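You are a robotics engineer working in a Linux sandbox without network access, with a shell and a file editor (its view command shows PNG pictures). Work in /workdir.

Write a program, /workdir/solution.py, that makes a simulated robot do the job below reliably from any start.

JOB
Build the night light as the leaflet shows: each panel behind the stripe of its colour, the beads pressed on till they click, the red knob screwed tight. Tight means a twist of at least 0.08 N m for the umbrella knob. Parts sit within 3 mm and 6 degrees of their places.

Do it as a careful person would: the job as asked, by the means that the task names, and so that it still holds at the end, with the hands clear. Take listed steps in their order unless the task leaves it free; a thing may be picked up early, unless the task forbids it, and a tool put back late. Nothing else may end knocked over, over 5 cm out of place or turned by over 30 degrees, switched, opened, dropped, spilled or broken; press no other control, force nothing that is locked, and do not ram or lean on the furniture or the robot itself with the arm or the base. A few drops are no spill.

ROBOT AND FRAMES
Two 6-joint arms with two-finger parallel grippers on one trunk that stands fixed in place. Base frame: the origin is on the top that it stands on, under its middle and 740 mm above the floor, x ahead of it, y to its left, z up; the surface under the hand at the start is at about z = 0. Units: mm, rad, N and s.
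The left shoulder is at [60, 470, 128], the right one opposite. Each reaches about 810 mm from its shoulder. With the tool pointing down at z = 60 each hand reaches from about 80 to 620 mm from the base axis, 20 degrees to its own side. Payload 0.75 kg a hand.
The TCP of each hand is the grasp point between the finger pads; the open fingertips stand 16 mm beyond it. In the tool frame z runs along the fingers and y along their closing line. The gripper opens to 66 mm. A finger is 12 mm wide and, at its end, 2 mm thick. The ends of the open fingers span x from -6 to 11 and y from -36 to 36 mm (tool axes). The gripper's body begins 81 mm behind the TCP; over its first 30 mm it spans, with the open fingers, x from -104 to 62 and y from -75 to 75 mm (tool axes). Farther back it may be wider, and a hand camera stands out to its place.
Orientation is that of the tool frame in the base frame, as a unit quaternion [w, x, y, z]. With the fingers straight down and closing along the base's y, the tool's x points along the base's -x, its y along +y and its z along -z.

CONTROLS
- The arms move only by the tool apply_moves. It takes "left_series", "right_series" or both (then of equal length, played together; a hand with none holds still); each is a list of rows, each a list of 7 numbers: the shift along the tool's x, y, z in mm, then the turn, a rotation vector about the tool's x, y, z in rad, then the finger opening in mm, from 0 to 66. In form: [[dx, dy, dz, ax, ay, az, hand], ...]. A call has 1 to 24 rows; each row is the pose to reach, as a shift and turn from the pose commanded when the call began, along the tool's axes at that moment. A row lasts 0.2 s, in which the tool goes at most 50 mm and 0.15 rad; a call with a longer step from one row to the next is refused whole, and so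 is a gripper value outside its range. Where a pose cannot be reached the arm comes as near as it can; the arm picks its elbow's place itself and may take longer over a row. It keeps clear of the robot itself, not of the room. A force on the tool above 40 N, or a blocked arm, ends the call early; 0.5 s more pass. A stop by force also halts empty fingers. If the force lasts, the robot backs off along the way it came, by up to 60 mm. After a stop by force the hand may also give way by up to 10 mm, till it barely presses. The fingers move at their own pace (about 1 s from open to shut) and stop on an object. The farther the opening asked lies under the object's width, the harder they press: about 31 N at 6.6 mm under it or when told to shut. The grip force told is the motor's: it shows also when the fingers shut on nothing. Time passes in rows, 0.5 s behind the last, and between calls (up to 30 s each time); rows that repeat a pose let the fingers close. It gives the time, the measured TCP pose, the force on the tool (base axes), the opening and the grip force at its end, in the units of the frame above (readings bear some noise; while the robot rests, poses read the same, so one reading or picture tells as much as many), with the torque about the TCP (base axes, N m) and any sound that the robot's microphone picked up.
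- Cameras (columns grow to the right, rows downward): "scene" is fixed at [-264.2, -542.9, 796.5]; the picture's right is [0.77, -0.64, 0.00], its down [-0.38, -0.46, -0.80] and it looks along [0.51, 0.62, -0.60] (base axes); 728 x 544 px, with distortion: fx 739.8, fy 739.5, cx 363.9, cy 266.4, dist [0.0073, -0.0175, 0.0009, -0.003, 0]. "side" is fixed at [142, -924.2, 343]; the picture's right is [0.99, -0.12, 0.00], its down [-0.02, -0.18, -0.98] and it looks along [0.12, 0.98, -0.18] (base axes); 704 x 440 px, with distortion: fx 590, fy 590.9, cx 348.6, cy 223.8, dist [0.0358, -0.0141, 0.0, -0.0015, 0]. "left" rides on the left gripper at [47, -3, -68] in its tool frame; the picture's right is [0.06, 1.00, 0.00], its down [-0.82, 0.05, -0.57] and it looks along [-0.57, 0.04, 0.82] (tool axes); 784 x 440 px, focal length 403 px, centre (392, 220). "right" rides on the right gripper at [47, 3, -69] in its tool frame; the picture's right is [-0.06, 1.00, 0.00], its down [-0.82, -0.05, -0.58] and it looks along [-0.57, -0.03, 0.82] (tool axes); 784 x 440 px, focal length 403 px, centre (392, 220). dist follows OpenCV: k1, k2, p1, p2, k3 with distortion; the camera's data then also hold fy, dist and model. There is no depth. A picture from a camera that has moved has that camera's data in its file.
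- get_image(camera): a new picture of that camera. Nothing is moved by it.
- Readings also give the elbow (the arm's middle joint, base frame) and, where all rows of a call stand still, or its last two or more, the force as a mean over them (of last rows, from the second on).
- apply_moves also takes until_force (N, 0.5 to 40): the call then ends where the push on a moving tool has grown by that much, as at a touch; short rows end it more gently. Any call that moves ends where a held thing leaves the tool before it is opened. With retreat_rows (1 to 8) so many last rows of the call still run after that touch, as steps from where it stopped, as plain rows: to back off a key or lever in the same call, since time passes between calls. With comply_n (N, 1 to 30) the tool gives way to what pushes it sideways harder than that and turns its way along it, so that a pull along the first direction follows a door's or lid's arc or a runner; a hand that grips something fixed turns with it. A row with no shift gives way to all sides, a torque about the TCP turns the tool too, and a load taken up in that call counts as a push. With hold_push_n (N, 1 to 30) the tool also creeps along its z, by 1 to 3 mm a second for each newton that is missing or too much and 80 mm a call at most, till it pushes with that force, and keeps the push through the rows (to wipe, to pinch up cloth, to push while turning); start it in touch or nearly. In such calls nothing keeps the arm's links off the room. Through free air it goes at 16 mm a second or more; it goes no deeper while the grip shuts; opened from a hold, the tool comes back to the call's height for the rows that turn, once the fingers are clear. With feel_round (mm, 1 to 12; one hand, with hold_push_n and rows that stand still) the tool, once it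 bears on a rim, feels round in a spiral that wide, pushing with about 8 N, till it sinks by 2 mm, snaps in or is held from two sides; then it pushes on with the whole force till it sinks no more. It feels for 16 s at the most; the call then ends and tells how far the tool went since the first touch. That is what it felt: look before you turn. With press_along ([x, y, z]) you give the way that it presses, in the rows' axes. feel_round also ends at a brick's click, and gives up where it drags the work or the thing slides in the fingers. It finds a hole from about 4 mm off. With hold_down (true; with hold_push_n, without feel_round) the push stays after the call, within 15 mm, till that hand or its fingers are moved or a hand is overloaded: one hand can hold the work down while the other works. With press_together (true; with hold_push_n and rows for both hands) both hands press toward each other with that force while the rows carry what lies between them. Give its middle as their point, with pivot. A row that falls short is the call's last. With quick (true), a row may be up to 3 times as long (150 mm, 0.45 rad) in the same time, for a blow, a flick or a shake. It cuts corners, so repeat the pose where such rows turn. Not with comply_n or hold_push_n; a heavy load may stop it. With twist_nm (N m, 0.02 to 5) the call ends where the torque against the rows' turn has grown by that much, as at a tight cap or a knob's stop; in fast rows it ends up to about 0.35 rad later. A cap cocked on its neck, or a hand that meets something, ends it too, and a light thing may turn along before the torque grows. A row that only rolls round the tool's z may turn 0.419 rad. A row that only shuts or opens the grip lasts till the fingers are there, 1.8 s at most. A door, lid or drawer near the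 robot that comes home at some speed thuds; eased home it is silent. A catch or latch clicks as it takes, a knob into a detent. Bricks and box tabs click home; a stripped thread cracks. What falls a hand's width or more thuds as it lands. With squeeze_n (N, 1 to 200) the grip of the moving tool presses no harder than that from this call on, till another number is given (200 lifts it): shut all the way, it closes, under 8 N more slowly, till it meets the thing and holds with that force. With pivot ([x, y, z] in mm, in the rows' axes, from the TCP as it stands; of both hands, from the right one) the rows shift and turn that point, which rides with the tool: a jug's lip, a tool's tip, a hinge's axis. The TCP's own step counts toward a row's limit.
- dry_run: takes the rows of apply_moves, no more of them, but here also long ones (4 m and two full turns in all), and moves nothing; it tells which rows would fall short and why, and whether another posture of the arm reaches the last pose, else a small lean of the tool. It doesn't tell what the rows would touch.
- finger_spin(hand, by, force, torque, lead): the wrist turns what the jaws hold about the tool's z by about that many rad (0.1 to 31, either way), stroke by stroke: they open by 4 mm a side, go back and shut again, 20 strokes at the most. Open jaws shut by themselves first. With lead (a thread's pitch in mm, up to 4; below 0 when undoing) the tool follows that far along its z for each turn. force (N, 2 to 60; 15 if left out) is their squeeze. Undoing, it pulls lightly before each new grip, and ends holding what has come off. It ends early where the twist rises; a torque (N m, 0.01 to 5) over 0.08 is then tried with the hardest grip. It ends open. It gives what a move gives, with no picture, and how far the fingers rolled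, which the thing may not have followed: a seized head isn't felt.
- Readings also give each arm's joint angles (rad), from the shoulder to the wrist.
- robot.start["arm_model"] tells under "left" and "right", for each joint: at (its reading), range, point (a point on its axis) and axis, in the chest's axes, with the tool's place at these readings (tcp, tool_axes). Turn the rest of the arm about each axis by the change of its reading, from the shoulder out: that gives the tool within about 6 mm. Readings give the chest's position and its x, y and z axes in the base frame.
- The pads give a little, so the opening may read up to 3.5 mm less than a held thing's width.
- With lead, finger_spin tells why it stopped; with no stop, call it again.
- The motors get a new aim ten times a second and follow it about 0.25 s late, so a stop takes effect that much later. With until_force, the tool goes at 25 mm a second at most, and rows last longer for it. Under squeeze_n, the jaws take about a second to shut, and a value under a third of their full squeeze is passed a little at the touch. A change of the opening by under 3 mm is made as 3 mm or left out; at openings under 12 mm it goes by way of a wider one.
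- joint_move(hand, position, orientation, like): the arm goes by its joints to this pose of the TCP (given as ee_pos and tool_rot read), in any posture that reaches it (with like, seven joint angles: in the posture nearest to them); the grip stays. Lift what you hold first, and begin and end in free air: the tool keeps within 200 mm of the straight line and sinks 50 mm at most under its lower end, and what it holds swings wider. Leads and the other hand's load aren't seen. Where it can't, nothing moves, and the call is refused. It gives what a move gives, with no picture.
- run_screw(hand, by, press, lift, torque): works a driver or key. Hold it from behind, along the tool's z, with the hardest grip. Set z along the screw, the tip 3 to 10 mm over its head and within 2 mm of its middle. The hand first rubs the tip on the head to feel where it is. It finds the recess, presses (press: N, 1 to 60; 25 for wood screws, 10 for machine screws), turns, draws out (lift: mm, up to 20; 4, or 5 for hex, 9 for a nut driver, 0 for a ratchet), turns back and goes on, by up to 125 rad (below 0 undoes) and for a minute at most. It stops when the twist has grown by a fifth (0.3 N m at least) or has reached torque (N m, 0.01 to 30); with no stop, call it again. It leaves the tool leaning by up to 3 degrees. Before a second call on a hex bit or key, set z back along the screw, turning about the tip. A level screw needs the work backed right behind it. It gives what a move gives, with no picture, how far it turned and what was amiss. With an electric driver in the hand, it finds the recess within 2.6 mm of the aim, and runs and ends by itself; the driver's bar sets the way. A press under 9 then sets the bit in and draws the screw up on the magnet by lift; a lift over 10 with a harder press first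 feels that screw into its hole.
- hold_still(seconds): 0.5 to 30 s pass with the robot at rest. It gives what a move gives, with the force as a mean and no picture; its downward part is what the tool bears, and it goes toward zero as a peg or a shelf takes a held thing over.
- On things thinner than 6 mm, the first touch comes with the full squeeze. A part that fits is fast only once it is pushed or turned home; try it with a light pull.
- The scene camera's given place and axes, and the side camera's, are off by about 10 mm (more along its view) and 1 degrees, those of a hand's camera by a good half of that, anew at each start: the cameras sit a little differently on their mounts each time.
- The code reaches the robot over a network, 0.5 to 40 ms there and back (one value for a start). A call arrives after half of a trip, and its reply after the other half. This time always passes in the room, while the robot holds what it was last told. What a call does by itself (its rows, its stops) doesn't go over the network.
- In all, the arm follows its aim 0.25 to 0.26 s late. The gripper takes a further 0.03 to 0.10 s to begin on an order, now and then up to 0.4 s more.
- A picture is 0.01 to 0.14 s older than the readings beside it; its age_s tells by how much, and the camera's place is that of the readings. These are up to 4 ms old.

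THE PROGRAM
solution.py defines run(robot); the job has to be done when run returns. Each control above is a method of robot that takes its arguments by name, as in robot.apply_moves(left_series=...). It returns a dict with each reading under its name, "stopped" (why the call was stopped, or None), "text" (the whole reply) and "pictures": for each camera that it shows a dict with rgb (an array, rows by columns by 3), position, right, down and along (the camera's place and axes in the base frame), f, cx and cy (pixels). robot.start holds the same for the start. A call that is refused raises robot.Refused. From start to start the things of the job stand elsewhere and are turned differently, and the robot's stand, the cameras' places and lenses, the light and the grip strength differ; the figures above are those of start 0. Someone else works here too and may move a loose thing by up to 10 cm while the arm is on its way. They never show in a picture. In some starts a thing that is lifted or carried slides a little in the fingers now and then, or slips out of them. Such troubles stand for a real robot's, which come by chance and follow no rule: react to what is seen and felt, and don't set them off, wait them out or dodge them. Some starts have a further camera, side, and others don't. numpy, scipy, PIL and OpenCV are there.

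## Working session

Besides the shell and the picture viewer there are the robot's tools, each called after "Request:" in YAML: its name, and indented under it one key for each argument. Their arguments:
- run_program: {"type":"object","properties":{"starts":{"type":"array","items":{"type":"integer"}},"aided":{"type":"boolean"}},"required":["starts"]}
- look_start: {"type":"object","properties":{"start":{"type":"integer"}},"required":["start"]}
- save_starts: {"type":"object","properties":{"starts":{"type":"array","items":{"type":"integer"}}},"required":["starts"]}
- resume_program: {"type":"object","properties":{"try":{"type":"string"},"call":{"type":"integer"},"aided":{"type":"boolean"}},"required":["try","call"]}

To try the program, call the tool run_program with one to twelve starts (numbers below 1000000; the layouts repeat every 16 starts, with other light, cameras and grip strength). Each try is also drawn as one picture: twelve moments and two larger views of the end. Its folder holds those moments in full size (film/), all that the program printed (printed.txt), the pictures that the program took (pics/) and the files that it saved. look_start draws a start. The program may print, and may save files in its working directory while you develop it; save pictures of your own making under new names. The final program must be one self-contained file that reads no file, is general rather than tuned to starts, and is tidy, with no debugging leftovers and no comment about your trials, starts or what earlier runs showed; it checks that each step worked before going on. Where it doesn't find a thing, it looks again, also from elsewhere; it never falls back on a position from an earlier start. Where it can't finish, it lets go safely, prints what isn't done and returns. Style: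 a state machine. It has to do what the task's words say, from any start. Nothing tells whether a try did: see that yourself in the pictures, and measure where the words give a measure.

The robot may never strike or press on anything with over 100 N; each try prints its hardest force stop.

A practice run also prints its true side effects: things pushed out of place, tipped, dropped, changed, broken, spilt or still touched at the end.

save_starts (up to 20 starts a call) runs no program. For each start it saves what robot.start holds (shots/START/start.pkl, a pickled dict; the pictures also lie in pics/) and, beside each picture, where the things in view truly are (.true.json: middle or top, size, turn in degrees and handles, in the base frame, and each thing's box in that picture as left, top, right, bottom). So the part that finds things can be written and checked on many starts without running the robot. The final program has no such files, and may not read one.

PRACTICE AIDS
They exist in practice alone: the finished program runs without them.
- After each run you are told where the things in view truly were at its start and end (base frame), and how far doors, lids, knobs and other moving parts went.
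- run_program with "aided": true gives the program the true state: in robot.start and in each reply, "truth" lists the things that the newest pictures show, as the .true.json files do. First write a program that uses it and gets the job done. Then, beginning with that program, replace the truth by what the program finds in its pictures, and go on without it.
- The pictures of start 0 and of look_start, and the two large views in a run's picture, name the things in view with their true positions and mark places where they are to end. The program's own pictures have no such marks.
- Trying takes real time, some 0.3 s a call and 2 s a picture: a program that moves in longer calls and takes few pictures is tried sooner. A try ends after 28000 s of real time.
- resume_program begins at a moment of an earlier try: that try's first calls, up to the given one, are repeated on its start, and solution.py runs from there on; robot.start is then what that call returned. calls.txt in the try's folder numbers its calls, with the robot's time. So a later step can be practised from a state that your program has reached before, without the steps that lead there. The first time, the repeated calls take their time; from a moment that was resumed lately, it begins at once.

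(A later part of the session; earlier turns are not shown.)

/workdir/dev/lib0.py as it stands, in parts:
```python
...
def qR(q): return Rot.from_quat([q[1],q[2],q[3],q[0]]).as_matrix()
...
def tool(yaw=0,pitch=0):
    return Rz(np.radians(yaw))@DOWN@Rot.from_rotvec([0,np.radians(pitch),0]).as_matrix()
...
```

View /workdir/v/a.png

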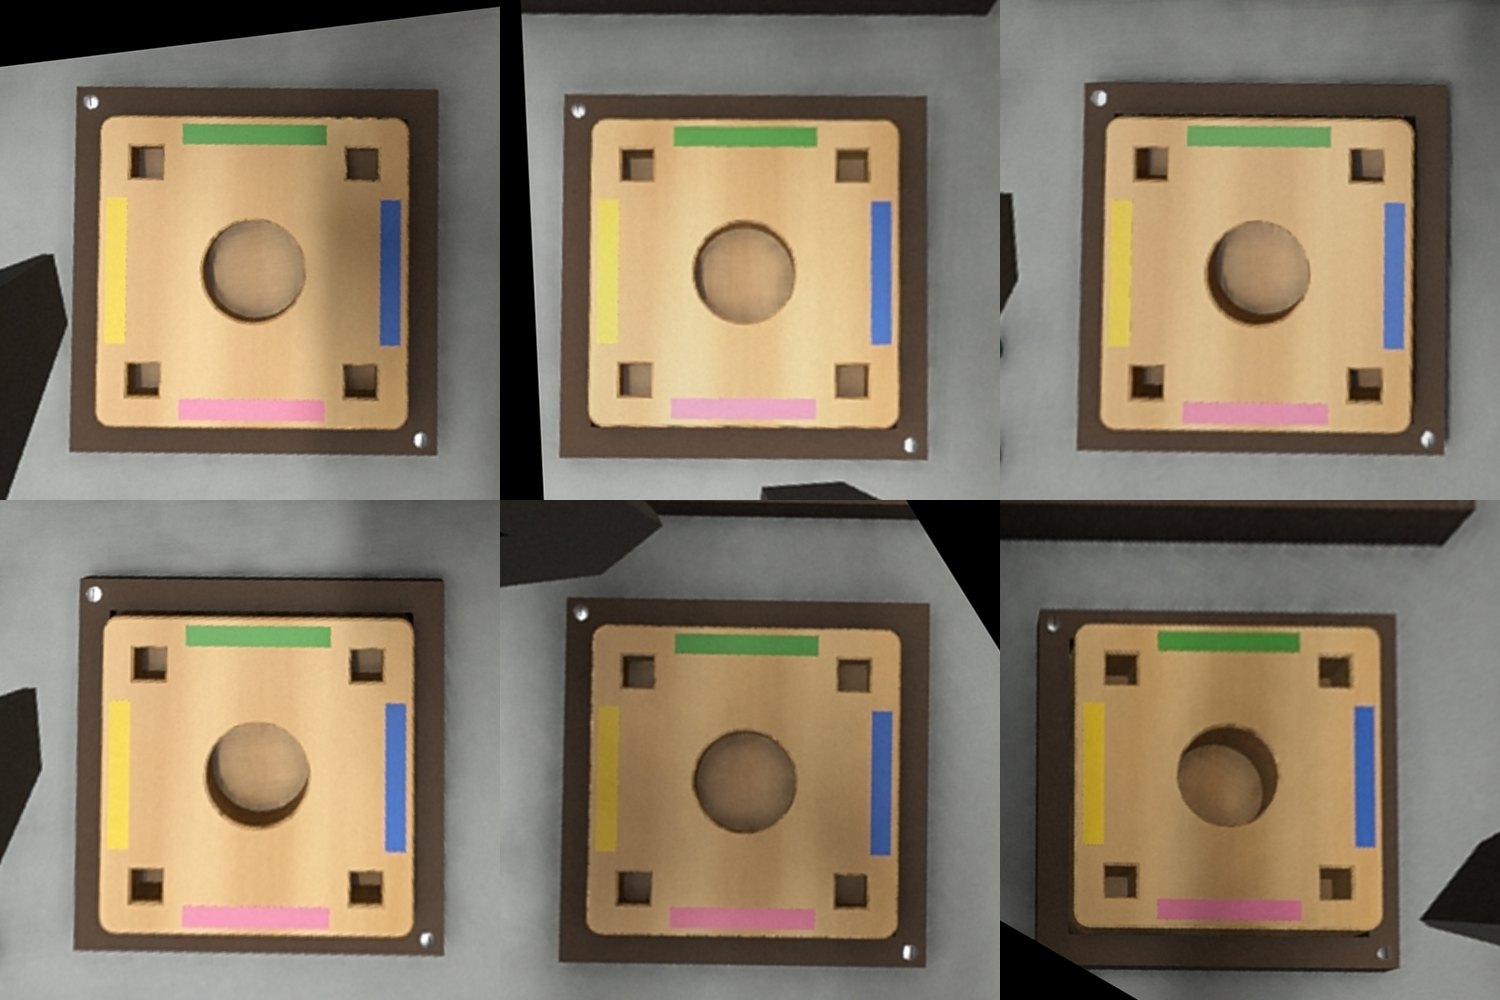

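```bash
cd /workdir; cat > dev/eng0.py <<'E'
import numpy as np, cv2
from scipy.spatial.transform import Rotation as Rot
def rv(v): return Rot.from_rotvec(v).as_matrix()
def T(R=np.eye(3),p=(0,0,0)):
    M=np.eye(4); M[:3,:3]=R; M[:3,3]=p; return M
inv=np.linalg.inv
def app(M,P): return P@M[:3,:3].T+M[:3,3]
def camT(pic):
    R=np.array([pic['right'],pic['down'],pic['along']]).T
    u,_,v=np.linalg.svd(R); return T(u@v,pic['position'])
def dT(x): return T(rv(x[3:6]),x[:3])
def logT(M): return np.r_[M[:3,3],Rot.from_matrix(M[:3,:3]).as_rotvec()]
class Pic:
    def __init__(s,pic):
        s.rgb=pic['rgb']; s.f=pic['f']; s.c=np.array([pic['cx']-.5,pic['cy']-.5]); s.T=camT(pic)
        s.img=cv2.GaussianBlur(s.rgb.astype('f4'),(0,0),0.6)
        s.h,s.w=s.rgb.shape[:2]
        s.free=np.ones((s.h,s.w),bool)
    def px(s,Q): return Q[...,:2]/Q[...,2:]*s.f+s.c
    def ray(s,uv):
        uv=np.asarray(uv,float); return np.concatenate([(uv-s.c)/s.f,np.ones(uv.shape[:-1]+(1,))],-1)
def seg(a,b,step=2.,trim=1.):
    a=np.array(a,float); b=np.array(b,float); L=np.linalg.norm(b-a); n=max(2,int((L-2*trim)/step)+1)
    t=np.linspace(trim,L-trim,n)/L
    return a+t[:,None]*(b-a), np.tile((b-a)/L,(n,1))
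def profiles(pic,Q,D,reach):
    uv=pic.px(Q); t=pic.px(Q+.1*D)-uv; t/=np.linalg.norm(t,axis=1,keepdims=True)+1e-9
    n=np.stack([-t[:,1],t[:,0]],1)
    s=np.arange(-reach-1,reach+1.01,.5)
    G=uv[:,None]+s[None,:,None]*n[:,None]
    v=0
    for k in(-1,0,1):
        H=(G+k*t[:,None]).astype('f4')
        v=v+cv2.remap(pic.img,H[...,0],H[...,1],cv2.INTER_CUBIC,borderMode=cv2.BORDER_REPLICATE)/3
    g=(v[:,4:]-v[:,:-4]); m=(v[:,4:]+v[:,:-4])/2
    ok=(uv[:,0]>2)&(uv[:,0]<pic.w-3)&(uv[:,1]>2)&(uv[:,1]<pic.h-3)&(Q[:,2]>5)
    ok[ok]=pic.free[uv[ok,1].round().astype(int),uv[ok,0].round().astype(int)]
    return uv,n,s[2:-2],g,m,ok
def match(pic,Q,D,reach,pol=None,thr=8):
    uv,n,s,g,m,ok=profiles(pic,Q,D,reach)
    r=np.linalg.norm(g,axis=2)
    if pol is not None:
        has=np.linalg.norm(pol,axis=1)>0
        r[has]=np.maximum((g*pol[:,None]).sum(2),0)[has]
    pk=np.zeros_like(r); pk[:,1:-1]=(r[:,1:-1]>=r[:,2:])&(r[:,1:-1]>r[:,:-2])
    sc=pk*np.sqrt(r)*np.exp(-.5*(s/reach)**2*1.5)
    k=np.clip(sc.argmax(1),1,len(s)-2); i=np.arange(len(k))
    a,b,c=r[i,k-1],r[i,k],r[i,k+1]
    off=s[k]+.5*np.clip(.5*(a-c)/(a-2*b+c-1e-9),-1,1)
    ok&=(sc.max(1)>0)&(b>thr)
    return uv+off[:,None]*n,n,ok
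def solve(pic,M,P,uv,n,sig=.4,iters=4,prior=None):
    # M: object->camera ; perturbation in object frame
    for _ in range(iters):
        Q=app(M,P); r=((uv-pic.px(Q))*n).sum(1)
        a=np.c_[n,-(n*Q[:,:2]).sum(1)/Q[:,2]]*(pic.f/Q[:,2:]); a=a@M[:3,:3]
        J=np.c_[a,np.cross(P,a)]
        w=1/(1+(r/sig/2)**2)**2
        H=J.T@(J*w[:,None])
        x=np.linalg.solve(H+np.eye(6)*1e-6,J.T@(w*r)); M=M@dT(x)
    return M,r,w,H
def base_edges(hp=42.,hh=6.7,s0=49.5,s1=57.5,sl=28.,pr=20.,half=60.):
    P=[];D=[];G=[]
    for k in range(4):
        R=rv([0,0,k*np.pi/2])
        def add(a,b,g,**kw):
            p,d=seg(list(a)+[0],list(b)+[0],**kw); P.append(p@R.T); D.append(d@R.T); G.extend([g]*len(p))
        add((half,-52),(half,52),0,step=3)
        c=[(hp-hh,hp-hh),(hp+hh,hp-hh),(hp+hh,hp+hh),(hp-hh,hp+hh)]
        for i in range(4): add(c[i],c[(i+1)%4],1,trim=1.5)
        c=[(s0,-sl),(s1,-sl),(s1,sl),(s0,sl)]
        for i in range(4): add(c[i],c[(i+1)%4],2+k,trim=1.5)
    a=np.arange(48)*np.pi/24
    P.append(np.c_[pr*np.cos(a),pr*np.sin(a),0*a]); D.append(np.c_[-np.sin(a),np.cos(a),0*a]); G+=[6]*48
    return np.vstack(P),np.vstack(D),np.array(G)
def base_pol(G):
    wood=np.array([220,175,120.])
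    ins={0:wood-np.array([80,60,45.]),1:np.array([-1,-1,-1.]),6:np.array([-1,-1,-1.]),2:np.array([60,100,200.])-wood,3:np.array([80,165,70.])-wood,4:np.array([.2,.4,-1]),5:np.array([235,150,185.])-wood}
    p=np.array([ins[g] for g in G]); return -p/np.linalg.norm(p,axis=1,keepdims=True)
def darkmask(pic):
    v=pic.img.max(2); m=(v<48)&((v-pic.img.min(2))<12)
    m=cv2.morphologyEx(m.astype('u1'),cv2.MORPH_OPEN,np.ones((9,9),'u1'))
    return cv2.dilate(m,np.ones((9,9),'u1'))>0
def coarse(pic,M,P,D,pol,reach=40):
    Q=app(M,P); uv,n,s,g,m,ok=profiles(pic,Q,D@M[:3,:3].T,reach*1.42//1+1)
    r=np.sqrt(np.maximum((g*pol[:,None]).sum(2),0)); r=cv2.dilate(r.astype('f4'),np.ones((1,7),'u1'))
    sh=np.stack(np.meshgrid(np.arange(-reach,reach,1.5),np.arange(-reach,reach,1.5)),-1).reshape(-1,2)
    k=np.clip(((sh@n.T-s[0])*2).round().astype(int),0,len(s)-1)
    sc=(r[np.arange(len(r))[None],k]*ok).sum(1); b=sh[sc.argmax()]
    return T(rv([-b[1]/pic.f,b[0]/pic.f,0]))@M
def fit(pic,M,P,D,pol,reaches=(8,5,3,2,2)):
    for reach in reaches:
        uv,n,ok=match(pic,app(M,P),D@M[:3,:3].T,reach,pol)
        M,r,w,H=solve(pic,M,P[ok],uv[ok],n[ok],sig=max(.3,reach/4 if reach>2 else .3))
    return M,(uv,n,ok,r,w,H)
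E
cat > dev/an3.py <<'E'
import pickle,sys
sys.path.insert(0,'dev')
from eng0 import *
from lib0 import qR
from scipy.optimize import least_squares
np.set_printoptions(precision=2,suppress=True,linewidth=200)
B=T(p=(300,185,18))
dims=np.array([42,6.7,49.5,57.5,28,20.,60])
for s in (0,16,3):
    st,log=pickle.load(open(f'runs/003_start{s}/log.pkl','rb'))
    E=[e for e in log if 'pic' in e]
    for e in E:
        e['P']=pic=Pic(e['pic']); pic.free=~darkmask(pic)
        P,D,G=base_edges(*dims); pol=base_pol(G)
        M=coarse(pic,inv(pic.T)@B,P,D,pol)
        e['M'],e['o']=fit(pic,M,P,D,pol,(12,8,5,3,2,2))
    for it in range(3):
        P,D,G=base_edges(*dims); A=[];b=[]
        dP=[]
        for j in range(6):
            d=dims.copy(); d[j]+=1e-3; dP.append((base_edges(*d)[0]-P)/1e-3 if len(base_edges(*d)[0])==len(P) else (P-base_edges(*(2*dims-d))[0])/1e-3)
        for e in E:
            pic=e['P']; e['M'],e['o']=fit(pic,e['M'],P,D,base_pol(G),(2,2)); uv,n,ok,r,w,H=e['o']; M=e['M']
            if (w>.5).sum()<250: continue
            Q=app(M,P[ok]); n=n[ok]
            a=np.c_[n,-(n*Q[:,:2]).sum(1)/Q[:,2]]*(pic.f/Q[:,2:]); a=a@M[:3,:3]
            J=np.c_[a,np.cross(P[ok],a)]*np.sqrt(w)[:,None]; K=np.stack([(a*d[ok]).sum(1) for d in dP],1)*np.sqrt(w)[:,None]
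            K=K-J@np.linalg.lstsq(J,K,rcond=None)[0]; A.append(K); b.append(r*np.sqrt(w))
        dims[:6]+=np.linalg.lstsq(np.vstack(A),np.concatenate(b),rcond=None)[0]; print(s,dims)
    out=[]
    for e in E:
        pic=e['P']; C=B@inv(e['M']); uv,n,ok,r,w,H=e['o']
        Rr=qR(e['r']['left_tool_rot']); tool=T(Rr,e['r']['left_ee_pos']); X=inv(pic.T)@tool
        tt=C@X
        if s==0: print(e['tag'],(w>.5).sum(),'%.2f'%np.sqrt((w*r*r).sum()/w.sum()),tt[:3,3]-tool[:3,3],np.degrees(logT(tt@inv(tool))[3:]),np.degrees(logT(inv(tool)@tt)[3:]),e['r']['left_joint angles'])
        out.append(dict(tag=e['tag'],C=C,Cr=pic.T,r=e['r'],H=H,n=(w>.5).sum(),p=e['p'],R=e['R']))
    pickle.dump((st['arm_model'],out),open(f'dev/cal{s}.pkl','wb'))
E
time python3 dev/an3.py
```

```text
0 [41.95  6.57 49.33 57.28 28.05 19.98 60.  ]
0 [41.93  6.49 49.25 57.17 28.05 19.98 60.  ]
0 [41.93  6.45 49.21 57.13 28.05 19.99 60.  ]
cal 445 0.18 [-2.46  4.29  8.14] [-2.05 -1.29 -1.29] [ 1.43 -1.62  1.69] [0.827, 0.483, 0.0, 0.853, 0.18, 2.19, 0.871]
cal 416 0.17 [-1.16  4.    8.36] [-1.58 -1.43 -1.28] [ 1.07 -1.56  1.61] [0.757, 0.29, 0.0, 1.271, 0.178, 1.859, 0.754]
cal 382 0.23 [-1.8   3.26  9.43] [-1.64 -0.58 -1.36] [ 1.46 -0.57  1.56] [0.925, 0.127, 0.0, 1.412, 0.082, 1.761, 1.018]
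cal 355 0.25 [-10.14   1.28   9.13] [-1.68 -0.66 -1.75] [1.94 0.16 1.59] [1.072, 0.086, 0.0, 1.676, -0.089, 1.429, 1.593]
cal 363 0.24 [-9.2   1.35 10.13] [-1.85 -0.15 -1.54] [1.63 0.91 1.53] [1.166, 0.059, 0.0, 1.527, -0.009, 1.569, 1.772]
cal 334 0.25 [-7.21  2.02  9.13] [-1.69 -0.94 -1.34] [1.71 0.03 1.61] [0.916, 0.162, 0.0, 1.571, 0.138, 1.51, 1.496]
cal 351 0.26 [-13.91  -1.12   8.97] [-2.07 -0.23 -1.82] [1.39 1.82 1.56] [1.182, 0.145, 0.0, 1.475, -0.124, 1.518, 2.238]
cal 146 0.35 [-37.28  11.67  -7.4 ] [-5.87 -8.54 -3.16] [10.43  2.37  1.69] [1.086, 0.192, 0.0, 1.447, -0.129, 1.56, 2.279]
cal 407 0.21 [-9.01  2.4   9.65] [-1.52 -1.44 -1.01] [1.53 0.79 1.55] [0.752, -0.056, 0.0, 1.836, 0.321, 1.22, 1.765]
cal 148 0.33 [-39.3    3.57  -7.82] [ -4.49 -10.93  -2.41] [10.43  5.06  3.35] [1.002, -0.003, 0.0, 1.806, -0.052, 1.126, 2.601]
cal 452 0.17 [-9.67 -1.6  10.81] [-1.48 -1.62 -1.05] [1.14 1.39 1.64] [0.644, 0.002, 0.0, 1.569, 0.314, 1.468, 2.236]
cal 418 0.21 [-11.43  -0.36  10.52] [-1.68 -0.91 -1.38] [0.63 1.83 1.34] [0.897, -0.293, 0.0, 1.887, 0.115, 1.164, 2.323]
cal 344 0.26 [-14.75  -0.88   8.59] [-2.   -0.06 -1.99] [1.46 1.79 1.61] [1.262, 0.161, 0.0, 1.503, -0.183, 1.501, 2.246]
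cal 367 0.25 [-14.06  -0.21   9.33] [-2.03 -0.42 -1.85] [1.57 1.6  1.65] [1.187, 0.112, 0.0, 1.52, -0.087, 1.464, 2.166]
cal 367 0.23 [-12.55   1.17   8.7 ] [-1.57 -1.11 -1.53] [1.65 0.94 1.56] [1.005, -0.173, 0.0, 1.913, 0.031, 1.162, 1.932]
cal 407 0.22 [1.02 6.9  7.08] [-1.4  -1.56 -1.02] [ 0.89 -1.48  1.57] [0.675, -0.161, 0.0, 1.782, 0.284, 1.607, 0.538]
cal 363 0.23 [-5.24  5.1   8.97] [-1.52 -1.26 -1.45] [ 1.63 -0.98  1.55] [0.967, -0.201, 0.0, 2.028, 0.051, 1.187, 1.004]
cal 427 0.20 [0.07 2.58 8.11] [-1.83 -0.8  -1.44] [ 1.18 -1.38  1.68] [0.878, 0.351, 0.0, 1.237, 0.075, 1.899, 0.712]
cal 329 0.24 [-1.39  2.85 10.04] [-1.49 -1.05 -1.66] [ 0.98 -1.71  1.5 ] [0.986, -0.066, 0.0, 1.906, -0.094, 1.292, 0.557]
cal 312 0.26 [0.41 4.42 9.85] [-1.49 -1.33 -1.46] [ 0.71 -1.85  1.49] [0.911, -0.293, 0.0, 2.08, 0.01, 1.25, 0.354]
cal 334 0.27 [2.84 5.88 7.62] [-1.36 -1.65 -1.2 ] [ 0.38 -1.84  1.58] [0.71, -0.209, 0.0, 1.897, 0.187, 1.494, 0.234]
cal 434 0.20 [ 4.49 -1.43 10.79] [-1.74 -0.6  -1.95] [-0.05 -2.15  1.62] [1.049, -0.017, 0.0, 1.527, -0.188, 1.782, -0.086]
cal 330 0.26 [ 3.24  0.61 11.4 ] [-1.63 -1.21 -1.76] [-0.3  -2.23  1.47] [0.946, -0.372, 0.0, 2.035, -0.136, 1.391, -0.166]
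cal 399 0.22 [ 5.25 -0.37  9.54] [-1.79 -1.21 -1.73] [-0.59 -2.22  1.53] [0.888, -0.084, 0.0, 1.703, -0.093, 1.604, -0.283]
cal 433 0.20 [ 6.6  -6.03  6.66] [-1.76 -1.03 -1.88] [-1.58 -1.65  1.56] [0.89, 0.356, 0.0, 1.232, -0.148, 1.918, -0.644]
cal 355 0.23 [ 4.55 -2.67 11.5 ] [-1.72 -1.66 -1.69] [-1.69 -1.9   1.46] [0.829, -0.208, 0.0, 1.984, -0.098, 1.234, -0.757]
cal 401 0.22 [ 8.03 -4.18  5.94] [-1.82 -1.63 -1.62] [-2.06 -1.41  1.54] [0.696, 0.29, 0.0, 1.227, -0.049, 1.943, -0.92]
cal 426 0.22 [ 6.04 -8.6   6.47] [-1.88 -1.44 -1.86] [-2.47 -0.8   1.52] [0.808, 0.374, 0.0, 1.11, -0.145, 1.948, -1.203]
cal 396 0.21 [  1.9  -10.36  11.54] [-1.81 -1.43 -1.97] [-2.56 -0.71  1.45] [0.902, -0.038, 0.0, 1.843, -0.213, 1.269, -1.293]
cal 398 0.23 [ 6.76 -6.98  7.92] [-1.95 -1.74 -1.63] [-2.5  -0.85  1.58] [0.737, 0.195, 0.0, 1.4, -0.03, 1.698, -1.258]
cal 446 0.18 [ 1.85 -9.97 11.56] [-1.84 -1.7  -1.77] [-2.69  0.04  1.47] [0.812, -0.04, 0.0, 1.583, -0.113, 1.518, -1.644]
cal 336 0.26 [ 4.37 -9.72 10.35] [-1.71 -1.75 -1.55] [-2.41  0.4   1.56] [0.66, 0.089, 0.0, 1.649, 0.01, 1.368, -1.876]
cal 446 0.19 [ -1.64 -14.97   8.14] [-1.78 -0.3  -2.37] [-2.57 -0.41  1.44] [1.133, 0.143, 0.0, 1.457, -0.443, 1.653, -1.529]
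cal 312 0.28 [ -2.52 -15.2    6.37] [-2.2  -0.42 -1.94] [-2.35  0.99  1.5 ] [0.93, 0.396, 0.0, 1.264, -0.246, 1.614, -2.258]
cal 347 0.24 [ -0.57 -14.41   8.48] [-2.05 -0.84 -1.84] [-2.25  0.86  1.58] [0.86, 0.255, 0.0, 1.379, -0.134, 1.566, -2.185]
cal 366 0.23 [ -0.55 -12.2    9.01] [-2.06 -1.68 -1.46] [-1.9   1.71  1.63] [0.672, 0.461, 0.0, 0.904, 0.044, 1.89, -2.447]
cal 436 0.16 [ 1.66 -8.76 11.8 ] [-1.89 -1.66 -1.85] [-2.74 -0.55  1.41] [0.878, -0.108, 0.0, 1.641, -0.168, 1.515, -1.401]
cal 477 0.16 [ -1.44 -13.87  10.02] [-1.5  -0.39 -2.42] [-2.33 -0.82  1.46] [1.152, -0.024, 0.0, 1.632, -0.476, 1.576, -1.295]
cal 451 0.16 [  1.35 -10.54  10.56] [-1.94 -1.13 -2.12] [-2.58 -0.87  1.45] [1.002, 0.024, 0.0, 1.534, -0.272, 1.609, -1.271]
cal 347 0.22 [ 5.72 -4.17  9.65] [-1.85 -1.49 -1.73] [-1.7  -1.87  1.5 ] [0.853, 0.038, 0.0, 1.703, -0.093, 1.461, -0.726]
cal 368 0.23 [ 7.93 -2.53  7.36] [-1.69 -1.79 -1.57] [-1.93 -1.54  1.56] [0.667, 0.065, 0.0, 1.576, -0.01, 1.681, -0.873]
cal 443 0.19 [ 6.66 -4.85  9.99] [-1.81 -0.45 -2.02] [-0.78 -2.05  1.65] [1.004, 0.058, 0.0, 1.506, -0.225, 1.745, -0.515]
cal 455 0.16 [ 4.8  -1.42  6.66] [-1.73 -1.1  -1.67] [-0.56 -2.07  1.55] [0.874, 0.414, 0.0, 1.023, -0.044, 2.143, -0.068]
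cal 376 0.23 [-1.53  1.4  10.94] [-1.61 -0.7  -1.84] [ 0.88 -1.92  1.42] [1.166, -0.26, 0.0, 1.965, -0.218, 1.428, 0.457]
cal 394 0.20 [ 4.06 -1.76  8.24] [-2.07 -0.46 -1.81] [ 0.11 -2.28  1.59] [1.025, 0.478, 0.0, 1.033, -0.175, 2.079, 0.038]
down 219 0.28 [2.48 1.63 9.5 ] [-1.71 -1.26 -1.67] [ 0.3  -2.16  1.6 ] [0.92, 0.086, 0.0, 1.829, -0.035, 1.251, 0.15]
down 193 0.30 [2.18 1.62 9.41] [-1.68 -1.32 -1.65] [ 0.26 -2.18  1.58] [0.918, 0.093, 0.0, 1.866, -0.037, 1.196, 0.15]
down 184 0.31 [1.93 1.24 9.02] [-1.57 -1.59 -1.64] [-0.02 -2.29  1.57] [0.915, 0.12, 0.0, 1.899, -0.037, 1.133, 0.15]
down 170 0.31 [1.52 1.69 8.77] [-1.92 -1.64 -1.79] [ 0.2  -2.57  1.7 ] [0.911, 0.154, 0.0, 1.927, -0.038, 1.072, 0.148]
up 196 0.30 [1.97 1.24 8.83] [-1.71 -1.61 -1.62] [ 0.03 -2.41  1.52] [0.911, 0.141, 0.0, 1.915, -0.038, 1.129, 0.148]
up 196 0.30 [1.95 1.69 9.26] [-1.75 -1.43 -1.66] [ 0.19 -2.31  1.58] [0.913, 0.112, 0.0, 1.88, -0.038, 1.194, 0.148]
step0 212 0.30 [1.93 1.24 9.17] [-1.59 -1.56 -1.63] [-0.02 -2.29  1.54] [0.909, 0.11, 0.0, 1.874, -0.038, 1.194, 0.141]
step0 210 0.30 [1.92 1.44 9.2 ] [-1.51 -1.6  -1.57] [-0.08 -2.26  1.48] [0.895, 0.11, 0.0, 1.861, -0.038, 1.194, 0.129]
step0 200 0.30 [1.98 1.55 9.42] [-1.63 -1.62 -1.61] [-0.01 -2.36  1.52] [0.899, 0.11, 0.0, 1.859, -0.038, 1.194, 0.133]
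step0 195 0.30 [2.05 1.43 9.36] [-1.65 -1.51 -1.68] [ 0.08 -2.29  1.59] [0.911, 0.11, 0.0, 1.864, -0.038, 1.192, 0.143]
step0 195 0.31 [2.4  1.3  9.33] [-1.75 -1.28 -1.67] [ 0.3 -2.2  1.6] [0.923, 0.106, 0.0, 1.878, -0.038, 1.19, 0.157]
step0 194 0.31 [2.08 1.46 9.19] [-1.65 -1.47 -1.63] [ 0.09 -2.27  1.55] [0.915, 0.105, 0.0, 1.88, -0.038, 1.19, 0.148]
step1 203 0.30 [1.78 1.24 9.06] [-1.61 -1.58 -1.62] [-0.01 -2.32  1.54] [0.909, 0.103, 0.0, 1.885, -0.038, 1.187, 0.141]
step1 222 0.28 [1.86 1.65 9.29] [-1.61 -1.55 -1.6 ] [ 0.01 -2.3   1.51] [0.899, 0.089, 0.0, 1.901, -0.038, 1.185, 0.133]
step1 223 0.29 [2.05 1.8  8.96] [-1.69 -1.48 -1.66] [ 0.13 -2.3   1.57] [0.904, 0.087, 0.0, 1.895, -0.038, 1.185, 0.138]
step1 192 0.30 [2.18 1.58 9.43] [-1.7  -1.33 -1.62] [ 0.24 -2.2   1.54] [0.911, 0.091, 0.0, 1.881, -0.038, 1.192, 0.143]
step1 192 0.30 [2.1  1.68 9.19] [-1.66 -1.47 -1.67] [ 0.12 -2.28  1.59] [0.92, 0.108, 0.0, 1.864, -0.038, 1.192, 0.154]
step1 197 0.29 [2.15 1.58 9.08] [-1.63 -1.44 -1.65] [ 0.11 -2.23  1.57] [0.918, 0.11, 0.0, 1.866, -0.038, 1.192, 0.152]
step2 193 0.31 [2.13 1.62 9.41] [-1.7  -1.36 -1.65] [ 0.2  -2.23  1.57] [0.916, 0.108, 0.0, 1.868, -0.038, 1.203, 0.15]
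step2 204 0.29 [2.03 1.21 9.26] [-1.64 -1.49 -1.59] [ 0.05 -2.28  1.5 ] [0.916, 0.105, 0.0, 1.859, -0.038, 1.22, 0.15]
step2 202 0.30 [2.36 1.83 9.6 ] [-1.7  -1.27 -1.64] [ 0.28 -2.16  1.56] [0.915, 0.103, 0.0, 1.861, -0.038, 1.206, 0.147]
step2 192 0.30 [1.87 1.61 9.32] [-1.72 -1.45 -1.64] [ 0.18 -2.3   1.56] [0.915, 0.103, 0.0, 1.868, -0.038, 1.192, 0.147]
step2 192 0.31 [1.93 1.61 9.23] [-1.63 -1.42 -1.67] [ 0.15 -2.21  1.59] [0.915, 0.103, 0.0, 1.881, -0.038, 1.171, 0.148]
step2 212 0.30 [1.9  1.57 9.2 ] [-1.64 -1.47 -1.66] [ 0.1  -2.26  1.58] [0.915, 0.103, 0.0, 1.881, -0.038, 1.189, 0.148]
16 [41.95  6.44 49.18 57.16 28.09 20.   60.  ]
16 [41.96  6.43 49.17 57.18 28.11 20.01 60.  ]
16 [41.97  6.43 49.17 57.19 28.11 20.02 60.  ]
3 [41.94  6.4  49.19 57.15 28.08 20.01 60.  ]
3 [41.93  6.39 49.19 57.14 28.07 20.01 60.  ]
3 [41.92  6.38 49.2  57.13 28.07 20.01 60.  ]
real	0m21.481s
user	0m38.905s
sys	0m1.042s
```

```bash
cd /workdir; cat > dev/an4.py <<'E'
import pickle,sys
sys.path.insert(0,'dev')
from eng0 import *
from lib0 import qR
from scipy.optimize import least_squares
np.set_printoptions(precision=2,suppress=True,linewidth=200)
J=[0,1,3,4,5,6]
B=T(p=(300,185,18))
class Kin:
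    def __init__(s,m,chest=(0,0,128.)):
        s.q0=np.array(m['at'])[J]; s.pt=np.array(m['point'])[J]+chest; s.ax=np.array(m['axis'])[J]; s.ax/=np.linalg.norm(s.ax,axis=1,keepdims=True)
        u,_,v=np.linalg.svd(np.array(m['tool_axes']).T); s.T0=T(u@v,np.array(m['tcp'])+chest)
    def fk(s,q):
        M=np.eye(4); pts=[];axs=[]
        for p,a,d in zip(s.pt,s.ax,q-s.q0):
            pts.append(app(M,p)); axs.append(M[:3,:3]@a); R=rv(a*d); M=M@T(R,p-R@p)
        return M@s.T0,np.array(pts),np.array(axs)
    def ik(s,G,q):
        for _ in range(6):
            M,p,a=s.fk(q); Jm=np.c_[np.cross(a,M[:3,3]-p),a].T
            q=q+np.linalg.solve(Jm,np.r_[G[:3,3]-M[:3,3],logT(G@inv(M))[3:]])
        return q
def grav(M,p,a):
    pts=[(p[1]+p[2])/2,(p[2]+p[4])/2,(p[4]+M[:3,3])/2]; m=[.8,.9,.9]; first=[2,4,6]
    tau=np.zeros(6)
    for c,mm,n in zip(pts,m,first):
        for i in range(n): tau[i]+=a[i]@np.cross((c-p[i])/1000,[0,0,-9.81*mm])
    return tau
if __name__=='__main__':
  for s in (0,16,3):
    am,out=pickle.load(open(f'dev/cal{s}.pkl','rb')); K=Kin(am['left'])
    D=[o for o in out if o['n']>(300 if o['tag']=='cal' else 160)]
    for o in D:
        q=np.array(o['r']['left_joint angles'])[J]; M,p,a=K.fk(q); o['pa']=p,a; o['tau']=grav(M,p,a)
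        tool=T(qR(o['r']['left_tool_rot']),o['r']['left_ee_pos']); o['fkerr']=logT(inv(tool)@M)
        o['q']=K.ik(tool,q); o['qc']=K.ik(T(o['R'],o['p']),q); o['L']=np.linalg.cholesky(o['H']/.3**2).T
    print('fk err',np.abs([o['fkerr'] for o in D]).max(0))
    def pred(x,o,use):
        d=x[:6].copy()
        if 'g' in use: d+=x[12:18]*o['tau']
        if 's' in use: d+=x[18:24]*(o['q']-o['q'].mean()*0)
        if 'b' in use: d+=x[24:30]*(o['qc']-o['q'])*100
        M=np.eye(4)
        for p,a,dd in zip(*o['pa'],d): R=rv(a*dd); M=M@T(R,p-R@p)
        if 'w' in use: M=dT(x[30:36]*[100,100,100,1,1,1])@M
        return M@o['Cr']@dT(x[6:12]*[100,100,100,1,1,1])
    for use in ['','g','w','gw','gws','gwb']:
        def err(x): return np.array([logT(inv(B)@o['C']@inv(pred(x,o,use))@B) for o in D])
        def res(x): return np.r_[(err(x)*[1,1,1,300,300,300]).ravel(),x*1]
        r=least_squares(res,np.zeros(36)); x=r.x; e=err(x)
        print(s,use,'rms',e.std(0)*[1,1,1,57,57,57],'off',np.degrees(x[:6]),'cam',x[6:12]*[100,100,100,57,57,57])
        for u,sl in(('g',12),('s',18),('b',24)):
            if u in use: print('     ',u,np.degrees(x[sl:sl+6]))
        if 'w' in use: print('      w',x[30:]*[100,100,100,57,57,57])
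E
time python3 dev/an4.py
```

```text
fk err [0.53 0.54 0.59 0.   0.   0.  ]
0  rms [0.53 0.74 0.95 0.1  0.19 0.08] off [  0.67  -1.01   0.9    0.23  -2.05 -15.  ] cam [ -4.08   2.94  -7.03  -0.01   8.31 -11.26]
0 g rms [0.3  0.51 0.57 0.13 0.19 0.07] off [ 0.68 -1.69  0.39  0.2  -1.85 -9.69] cam [ 0.45  2.07 -6.16  0.06  5.28 -6.94]
      g [ 0.    0.1   0.1   0.87  0.39 10.12]
0 w rms [0.17 0.13 0.31 0.1  0.18 0.05] off [ 1.01 -0.47 -0.24  0.02 -1.81 -1.63] cam [ 8.01  4.12 -7.61 -0.04  0.46  0.01]
      w [-0.56  1.06 -1.8   0.09  0.38  0.8 ]
0 gw rms [0.23 0.16 0.3  0.09 0.16 0.05] off [ 1.18 -0.28 -0.54  0.04 -1.87 -1.31] cam [ 8.31  5.29 -9.28 -0.11  0.26  0.29]
      g [-0.   -0.05  0.01 -0.69 -0.52 -3.69]
      w [-0.58  2.73 -5.69  0.44  0.66  1.  ]
0 gws rms [0.16 0.17 0.22 0.09 0.16 0.05] off [ 1.41 -0.26 -1.66  0.04 -2.69 -1.36] cam [ 8.19  4.62 -7.75 -0.08  0.3   0.24]
      g [ 0.    0.    0.13  1.36 -0.22 -4.76]
      s [-0.17 -0.02  0.39  1.59  0.4  -0.03]
      w [-0.57  3.46 -1.88  0.37  0.6   1.07]
0 gwb rms [0.22 0.16 0.3  0.09 0.16 0.05] off [ 1.17 -0.27 -0.4   0.14 -1.86  0.6 ] cam [ 9.84  5.46 -9.02 -0.11 -0.82  1.8 ]
      g [-0.   -0.05 -0.02 -0.63 -0.48 -3.66]
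      b [-0.01  0.01  0.   -0.04  0.01  0.  ]
      w [-0.56  2.71 -5.44  0.41  0.64  0.97]
fk err [0.55 0.74 0.65 0.   0.   0.  ]
16  rms [0.63 0.85 1.05 0.18 0.33 0.09] off [ 0.74 -1.11  1.01  0.2  -2.13 25.06] cam [ 26.62   2.66  -3.48   0.54 -15.88  21.15]
16 g rms [0.36 0.55 0.89 0.2  0.31 0.09] off [ 0.74 -1.87 -0.51  0.2  -2.11 19.2 ] cam [ 21.82   0.2   -4.5    0.63 -12.5   16.41]
      g [ 0.    0.12  0.39  0.98 -0.05 20.05]
16 w rms [0.24 0.3  0.46 0.19 0.31 0.05] off [ 1.12 -0.84 -0.31 -0.01 -1.78 13.67] cam [18.04  0.61 -7.64  0.49 -9.65 12.42]
      w [-0.77  0.65 -5.01  0.32  0.61  1.  ]
16 gw rms [0.38 0.39 0.53 0.16 0.27 0.08] off [ 1.54 -1.02 -1.95  0.08 -1.93 18.44] cam [ 22.52   5.26 -11.89   0.33 -12.41  16.43]
      g [-0.   -0.1   0.27 -1.86 -1.47 -5.51]
      w [ -1.18   5.28 -18.33   1.53   1.57   1.55]
16 gws rms [0.36 0.36 0.4  0.16 0.25 0.07] off [ 1.97 -0.17 -1.84  0.03 -4.06 25.88] cam [ 28.24   6.45  -7.08   0.5  -16.62  22.52]
      g [-0.   -0.12  0.19  0.52  0.26 -2.07]
      s [-0.56  0.55  0.42  1.23  1.02 -0.07]
      w [-1.02  4.42 -7.47  1.03  1.22  1.51]
16 gwb rms [0.33 0.42 0.55 0.16 0.25 0.07] off [ 1.39 -0.9  -1.26  0.17 -1.98 18.  ] cam [ 22.03   4.56 -11.06   0.37 -12.22  16.04]
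      g [-0.   -0.09  0.14 -1.48 -1.27 -3.02]
      b [-0.03  0.02  0.03 -0.05  0.05 -0.01]
      w [ -1.06   3.92 -15.48   1.27   1.37   1.43]
fk err [0.62 0.53 0.76 0.   0.   0.  ]
3  rms [0.36 0.41 0.61 0.2  0.26 0.05] off [-0.26  0.32 -0.47 -0.83  1.44 11.86] cam [ 5.19 -1.86 10.93 -0.04 -6.63  9.62]
3 g rms [0.35 0.38 0.56 0.19 0.23 0.07] off [-0.27  0.8  -1.52 -0.82  1.21  8.79] cam [ 2.95 -1.46  9.69 -0.06 -4.87  7.12]
      g [ 0.   -0.07  0.32 -0.33 -0.65 -2.41]
3 w rms [0.24 0.19 0.38 0.18 0.26 0.06] off [-0.24 -0.66 -0.02 -0.73  1.59 16.3 ] cam [ 7.86 -1.43 10.15 -0.06 -8.94 12.78]
      w [ 0.49  1.65 -5.18  0.4   0.2  -0.52]
3 gw rms [0.37 0.34 0.44 0.13 0.21 0.08] off [ 0.17 -0.42 -1.04 -0.68  1.44  7.57] cam [ 1.38  0.87  5.43 -0.23 -3.98  5.73]
      g [ 0.   -0.12  0.12 -1.77 -1.32 -9.89]
      w [  0.39   5.81 -15.13   1.3    0.93  -0.03]
3 gws rms [0.32 0.22 0.28 0.13 0.19 0.08] off [ 0.9   0.93 -1.75 -0.69 -0.64  8.72] cam [ 2.14  0.07  7.26 -0.13 -4.61  6.66]
      g [-0.   -0.2   0.17  1.33  0.05 -7.04]
      s [-0.73  0.67  0.4   2.05  0.97 -0.08]
      w [ 0.38  6.54 -6.5   0.98  0.65  0.07]
3 gwb rms [0.36 0.37 0.46 0.14 0.19 0.08] off [ 0.28 -0.34 -0.92 -0.41  1.43  8.84] cam [ 2.22  0.91  5.51 -0.24 -4.68  6.69]
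      g [  0.    -0.13   0.09  -1.76  -1.35 -10.21]
      b [ 0.01  0.   -0.01 -0.1  -0.02 -0.02]
      w [  0.42   6.47 -14.76   1.34   1.01  -0.03]
real	0m35.514s
user	0m41.158s
sys	0m0.060s
```

```bash
cd /workdir; cat > dev/an5.py <<'E'
import pickle,sys,os
sys.path.insert(0,'dev')
from eng0 import *
from an4 import Kin,grav,J
from lib0 import qR
np.set_printoptions(precision=2,suppress=True,linewidth=200)
B=T(p=(300,185,18))
dims=np.array([42,6.4,49.2,57.2,28.05,20.,60])
def prep(s):
    st,log=pickle.load(open(f'runs/003_start{s}/log.pkl','rb')); K=Kin(st['arm_model']['left'])
    E=[e for e in log if 'pic' in e][:51]; out=[]
    P,D,G=base_edges(*dims); pol=base_pol(G)
    for e in E:
        pic=Pic(e['pic']); pic.free=~darkmask(pic)
        M=coarse(pic,inv(pic.T)@B,P,D,pol)
        M,(uv,n,ok,r,w,H)=fit(pic,M,P,D,pol,(12,8,5,3,2,2))
        if (w>.5).sum()<(280 if e['tag']=='cal' else 160): continue
        q=np.array(e['r']['left_joint angles'])[J]; Mk,p,a=K.fk(q)
        tool=T(qR(e['r']['left_tool_rot']),e['r']['left_ee_pos'])
        out.append(dict(P=P[ok],G=G[ok],uv=uv[ok],n=n[ok],w=w,M=M,Cr=pic.T,p=p,a=a,q=q,tau=grav(Mk,p,a),dq=K.ik(T(e['R'],e['p']),q)-K.ik(tool,q),tool=tool,idx=np.nonzero(ok)[0]))
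    return out
if not os.path.exists('dev/prep.pkl'): pickle.dump({s:prep(s) for s in (0,16,3)},open('dev/prep.pkl','wb'))
data=pickle.load(open('dev/prep.pkl','rb'))
P0,D0,G0=base_edges(*dims)
N0=np.cross(D0,[0,0,1.])
blocks=dict(off=(6,.03),camt=(3,6),camr=(3,.012),wt=(3,3),wr=(3,.01),g=(6,.005),b=(6,.5),f=(1,.01),k=(1,.02),c=(2,3),l=(3,.005),grow=(7,.3),s=(6,.01),rz=(7,1.))
def run(D,use):
    names=[k for k in blocks if k in use]; sl={}; i=0
    for k in names: sl[k]=slice(i,i+blocks[k][0]); i+=blocks[k][0]
    sig=np.concatenate([[blocks[k][1]]*blocks[k][0] for k in names])
    def get(x,k): return x[sl[k]] if k in sl else np.zeros(blocks[k][0])
    def pose(x,o):
        d=get(x,'off')+get(x,'g')*o['tau']+get(x,'b')*o['dq']+get(x,'s')*o['q']
        M=np.eye(4); l=get(x,'l'); p=o['p']; C=o['Cr'].copy()
        C[:3,3]+=l[0]*(p[2]-p[1])+l[1]*(p[4]-p[2])+l[2]*(p[1]-p[0])*3
        for pp,a,dd in zip(p,o['a'],d): R=rv(a*dd); M=M@T(R,pp-R@pp)
        return M@C@T(rv(get(x,'camr')),get(x,'camt'))
    def res(x,o,e=np.zeros(6)):
        M=inv(pose(x,o)@dT(e))@B@T(rv(get(x,'wr')),get(x,'wt'))
        Pp=o['P']+get(x,'grow')[o['G'],None]*N0[o['idx']]; Pp[:,2]+=get(x,'rz')[o['G']]*(o['G']>0)
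        Q=app(M,Pp); u=Q[:,:2]/Q[:,2:]; u=u*(1+get(x,'k')*(u*u).sum(1,keepdims=True))
        uv=u*403.4*(1+get(x,'f'))+[391.5,219.5]+get(x,'c')
        return ((o['uv']-uv)*o['n']).sum(1)*np.sqrt(o['w'])/.8
    x=np.zeros(len(sig)); es=np.array([.12,.12,.12,3e-4,3e-4,3e-4])
    for it in range(3):
        H=np.diag(1/sig**2); g=-x/sig**2; cost=0; E=[]; raw=[]
        for o in D:
            r=res(x,o); A=np.stack([(r-res(x+np.eye(len(x))[j]*sig[j]*1e-3,o))/(sig[j]*1e-3) for j in range(len(x))],1)
            Je=np.stack([(r-res(x,o,np.eye(6)[j]*es[j]*.1))/.1 for j in range(6)],1)
            S=np.linalg.inv(Je.T@Je+np.eye(6)); pr=lambda Y:Y-Je@(S@(Je.T@Y))
            H+=A.T@pr(A); g+=A.T@pr(r); cost+=r@pr(r); E.append(S@Je.T@r*es); raw.append(np.sqrt((r*r).sum()/o['w'].sum())*.8)
        x=x+np.linalg.solve(H,g)
    sd=np.sqrt(np.diag(np.linalg.inv(H)))
    print(use,'cost %.0f'%cost,'raw px %.3f'%np.mean(raw),'per-image',np.std(E,0)*[1,1,1,57,57,57])
    for k in names:
        m=57.3 if k in('off','camr','wr','g') else 100 if k in 'flsk' else 1
        print('      ',k,get(x,k)*m,'+-',sd[sl[k]]*m)
base=['off','camt','camr','wt','wr','grow']
for s in (0,3):
    for extra in ([],['g'],['f','k','c'],['l'],['g','f','k','c','l','b','s','rz']):
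        run(data[s],base+extra)
E
time OMP_NUM_THREADS=1 python3 dev/an5.py
```

```text
['off', 'camt', 'camr', 'wt', 'wr', 'grow'] cost 1677 raw px 0.329 per-image [0.08 0.1  0.11 0.01 0.01 0.01]
       off [ 0.56 -0.46 -0.22 -0.02 -1.8  -1.41] +- [0.35 0.11 0.03 0.01 0.03 0.63]
       camt [ 8.31  4.11 -7.56] +- [0.53 0.16 0.15]
       camr [-0.05  0.3   0.26] +- [0.02 0.36 0.51]
       wt [ 5.28 -3.    3.3 ] +- [1.76 1.5  0.6 ]
       wr [ 0.03 -0.53 -0.44] +- [0.08 0.06 0.35]
       grow [ 0.04 -0.01 -0.05 -0.03  0.01  0.02 -0.01] +- [0.01 0.01 0.01 0.01 0.01 0.01 0.02]
['off', 'camt', 'camr', 'wt', 'wr', 'grow', 'g'] cost 1651 raw px 0.322 per-image [0.07 0.08 0.1  0.01 0.01 0.01]
       off [ 0.55 -0.5   0.25 -0.02 -1.73 -1.49] +- [0.35 0.18 0.11 0.02 0.03 0.63]
       camt [ 8.22  4.32 -7.46] +- [0.53 0.33 0.46]
       camr [-0.    0.34  0.24] +- [0.02 0.36 0.51]
       wt [ 5.43 -3.02  4.  ] +- [1.77 1.51 1.09]
       wr [ 0.01 -0.56 -0.47] +- [0.1  0.08 0.35]
       g [ 0.   -0.01 -0.13  0.01  0.14  0.  ] +- [0.29 0.01 0.03 0.1  0.09 0.29]
       grow [ 0.04 -0.01 -0.05 -0.03  0.01  0.02 -0.01] +- [0.01 0.01 0.01 0.01 0.01 0.01 0.02]
['off', 'camt', 'camr', 'wt', 'wr', 'grow', 'f', 'k', 'c'] cost 1625 raw px 0.322 per-image [0.08 0.09 0.08 0.01 0.01 0.  ]
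       off [ 0.56 -0.56 -0.12 -0.02 -1.89 -1.42] +- [0.35 0.11 0.04 0.02 0.03 0.63]
       camt [ 8.32  4.07 -6.73] +- [0.53 0.16 0.24]
       camr [0.2  0.2  0.25] +- [0.08 0.36 0.51]
       wt [ 5.39 -3.09  3.27] +- [1.76 1.5  0.6 ]
       wr [-0.04 -0.58 -0.45] +- [0.08 0.06 0.35]
       f [-0.2] +- [0.07]
       k [0.46] +- [0.26]
       c [-0.79 -1.79] +- [0.24 0.52]
       grow [ 0.04 -0.01 -0.05 -0.04  0.01  0.02  0.01] +- [0.01 0.01 0.01 0.01 0.01 0.01 0.02]
['off', 'camt', 'camr', 'wt', 'wr', 'grow', 'l'] cost 1634 raw px 0.319 per-image [0.08 0.09 0.09 0.01 0.01 0.01]
       off [ 0.55 -0.48 -0.13 -0.02 -1.89 -1.26] +- [0.35 0.13 0.04 0.01 0.03 0.63]
       camt [ 8.41  3.73 -6.37] +- [0.53 0.23 0.32]
       camr [-0.02  0.21  0.42] +- [0.02 0.36 0.51]
       wt [ 6.14 -3.94  2.68] +- [1.77 1.52 0.98]
       wr [ 0.04 -0.52 -0.45] +- [0.1  0.07 0.35]
       l [0.29 0.36 0.18] +- [0.08 0.06 0.48]
       grow [ 0.05 -0.01 -0.05 -0.03  0.01  0.02 -0.  ] +- [0.01 0.01 0.01 0.01 0.01 0.01 0.02]
['off', 'camt', 'camr', 'wt', 'wr', 'grow', 'g', 'f', 'k', 'c', 'l', 'b', 's', 'rz'] cost 1005 raw px 0.258 per-image [0.06 0.07 0.06 0.01 0.01 0.  ]
       off [ 0.46 -0.53 -0.75  0.02 -2.21 -1.3 ] +- [0.36 0.3  0.35 0.02 0.17 0.63]
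       camt [ 8.3   3.87 -6.74] +- [0.53 0.42 0.63]
       camr [0.22 0.19 0.3 ] +- [0.09 0.36 0.51]
       wt [ 5.18 -3.05  1.48] +- [1.83 1.61 1.46]
       wr [-0.12 -0.56 -0.42] +- [0.12 0.1  0.35]
       g [ 0.   -0.   -0.    0.03  0.41  0.  ] +- [0.29 0.05 0.06 0.24 0.14 0.29]
       b [-0.02  0.01  0.01 -0.02  0.    0.02] +- [0.02 0.01 0.01 0.01 0.01 0.02]
       f [0.04] +- [0.15]
       k [0.79] +- [0.28]
       c [-0.6  -1.44] +- [0.25 0.6 ]
       l [-0.31 -0.06  0.08] +- [0.2  0.22 0.49]
       grow [ 0.18 -0.02 -0.07 -0.05 -0.    0.03  0.02] +- [0.01 0.01 0.01 0.01 0.01 0.01 0.02]
       s [ 0.2   0.58  0.55 -0.1   0.49 -0.  ] +- [0.16 0.58 0.17 0.4  0.16 0.02]
       rz [ 0.    0.07  0.72  0.82  0.75  0.66 -0.15] +- [1.   0.05 0.05 0.06 0.06 0.05 0.07]
['off', 'camt', 'camr', 'wt', 'wr', 'grow'] cost 1660 raw px 0.403 per-image [0.11 0.15 0.12 0.01 0.01 0.01]
       off [-0.09 -0.22 -0.06 -0.69  1.59  0.87] +- [0.35 0.11 0.03 0.02 0.03 0.62]
       camt [-4.   -1.52  9.53] +- [0.47 0.14 0.14]
       camr [-0.   -0.02  0.14] +- [0.02 0.36 0.51]
       wt [-3.49  0.95  2.46] +- [1.76 1.47 0.58]
       wr [-0.13 -0.06  0.48] +- [0.08 0.06 0.36]
       grow [ 0.03 -0.01 -0.04 -0.03  0.01  0.03  0.  ] +- [0.01 0.01 0.01 0.01 0.01 0.01 0.02]
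['off', 'camt', 'camr', 'wt', 'wr', 'grow', 'g'] cost 1641 raw px 0.398 per-image [0.11 0.14 0.11 0.01 0.01 0.01]
       off [-0.1  -0.34  0.31 -0.69  1.65  0.89] +- [0.35 0.18 0.11 0.02 0.03 0.62]
       camt [-3.99 -1.58  9.9 ] +- [0.47 0.33 0.46]
       camr [ 0.03 -0.03  0.18] +- [0.02 0.36 0.51]
       wt [-3.38  0.96  2.95] +- [1.77 1.48 1.1 ]
       wr [-0.18 -0.11  0.46] +- [0.1  0.08 0.36]
       g [ 0.   -0.   -0.1   0.06  0.18  0.  ] +- [0.29 0.01 0.02 0.1  0.09 0.29]
       grow [ 0.03 -0.01 -0.04 -0.03  0.01  0.03  0.  ] +- [0.01 0.01 0.01 0.01 0.01 0.01 0.02]
['off', 'camt', 'camr', 'wt', 'wr', 'grow', 'f', 'k', 'c'] cost 1628 raw px 0.398 per-image [0.11 0.14 0.1  0.01 0.01 0.01]
       off [-0.09 -0.31  0.02 -0.69  1.52  0.83] +- [0.35 0.11 0.04 0.02 0.03 0.62]
       camt [-4.04 -1.5   9.98] +- [0.47 0.14 0.22]
       camr [ 0.23 -0.05  0.09] +- [0.07 0.36 0.51]
       wt [-3.42  0.89  2.5 ] +- [1.76 1.47 0.58]
       wr [-0.19 -0.1   0.48] +- [0.08 0.06 0.36]
       f [-0.13] +- [0.06]
       k [0.69] +- [0.24]
       c [-0.46 -1.6 ] +- [0.23 0.43]
       grow [ 0.02 -0.02 -0.04 -0.03  0.    0.03  0.02] +- [0.01 0.01 0.01 0.01 0.01 0.01 0.02]
['off', 'camt', 'camr', 'wt', 'wr', 'grow', 'l'] cost 1638 raw px 0.397 per-image [0.11 0.14 0.11 0.01 0.01 0.01]
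       off [-0.09 -0.33  0.02 -0.69  1.53  0.93] +- [0.35 0.13 0.04 0.02 0.03 0.62]
       camt [-3.97 -1.91 10.49] +- [0.47 0.21 0.3 ]
       camr [ 0.01 -0.05  0.19] +- [0.02 0.36 0.51]
       wt [-2.8   0.19  2.18] +- [1.77 1.48 0.95]
       wr [-0.2  -0.1   0.47] +- [0.1  0.07 0.36]
       l [ 0.25  0.24 -0.09] +- [0.08 0.05 0.48]
       grow [ 0.03 -0.01 -0.04 -0.03  0.01  0.03  0.  ] +- [0.01 0.01 0.01 0.01 0.01 0.01 0.02]
['off', 'camt', 'camr', 'wt', 'wr', 'grow', 'g', 'f', 'k', 'c', 'l', 'b', 's', 'rz'] cost 1044 raw px 0.332 per-image [0.1  0.12 0.07 0.01 0.01 0.  ]
       off [ 0.08  0.03 -0.33 -0.62  1.22  0.86] +- [0.36 0.31 0.37 0.03 0.17 0.62]
       camt [-3.95 -1.89 10.62] +- [0.47 0.41 0.63]
       camr [ 0.27 -0.08  0.08] +- [0.07 0.36 0.51]
       wt [-2.16 -0.39 -0.38] +- [1.84 1.59 1.48]
       wr [-0.26 -0.19  0.46] +- [0.12 0.1  0.36]
       g [ 0.   -0.03  0.    0.08  0.32  0.  ] +- [0.29 0.05 0.06 0.25 0.15 0.29]
       b [-0.01 -0.01 -0.04 -0.08 -0.07 -0.02] +- [0.02 0.01 0.01 0.02 0.02 0.02]
       f [0.02] +- [0.15]
       k [0.88] +- [0.25]
       c [-0.51 -1.42] +- [0.24 0.52]
       l [-0.02  0.24 -0.01] +- [0.21 0.22 0.49]
       grow [ 0.16 -0.03 -0.05 -0.04 -0.    0.03  0.02] +- [0.01 0.01 0.01 0.01 0.01 0.01 0.02]
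       s [-0.25  0.37  0.26 -0.06  0.32 -0.04] +- [0.16 0.59 0.18 0.41 0.17 0.02]
       rz [ 0.    0.04  0.66  0.75  0.69  0.65 -0.16] +- [1.   0.05 0.05 0.06 0.07 0.05 0.08]
real	0m24.579s
user	0m24.079s
sys	0m1.254s
```

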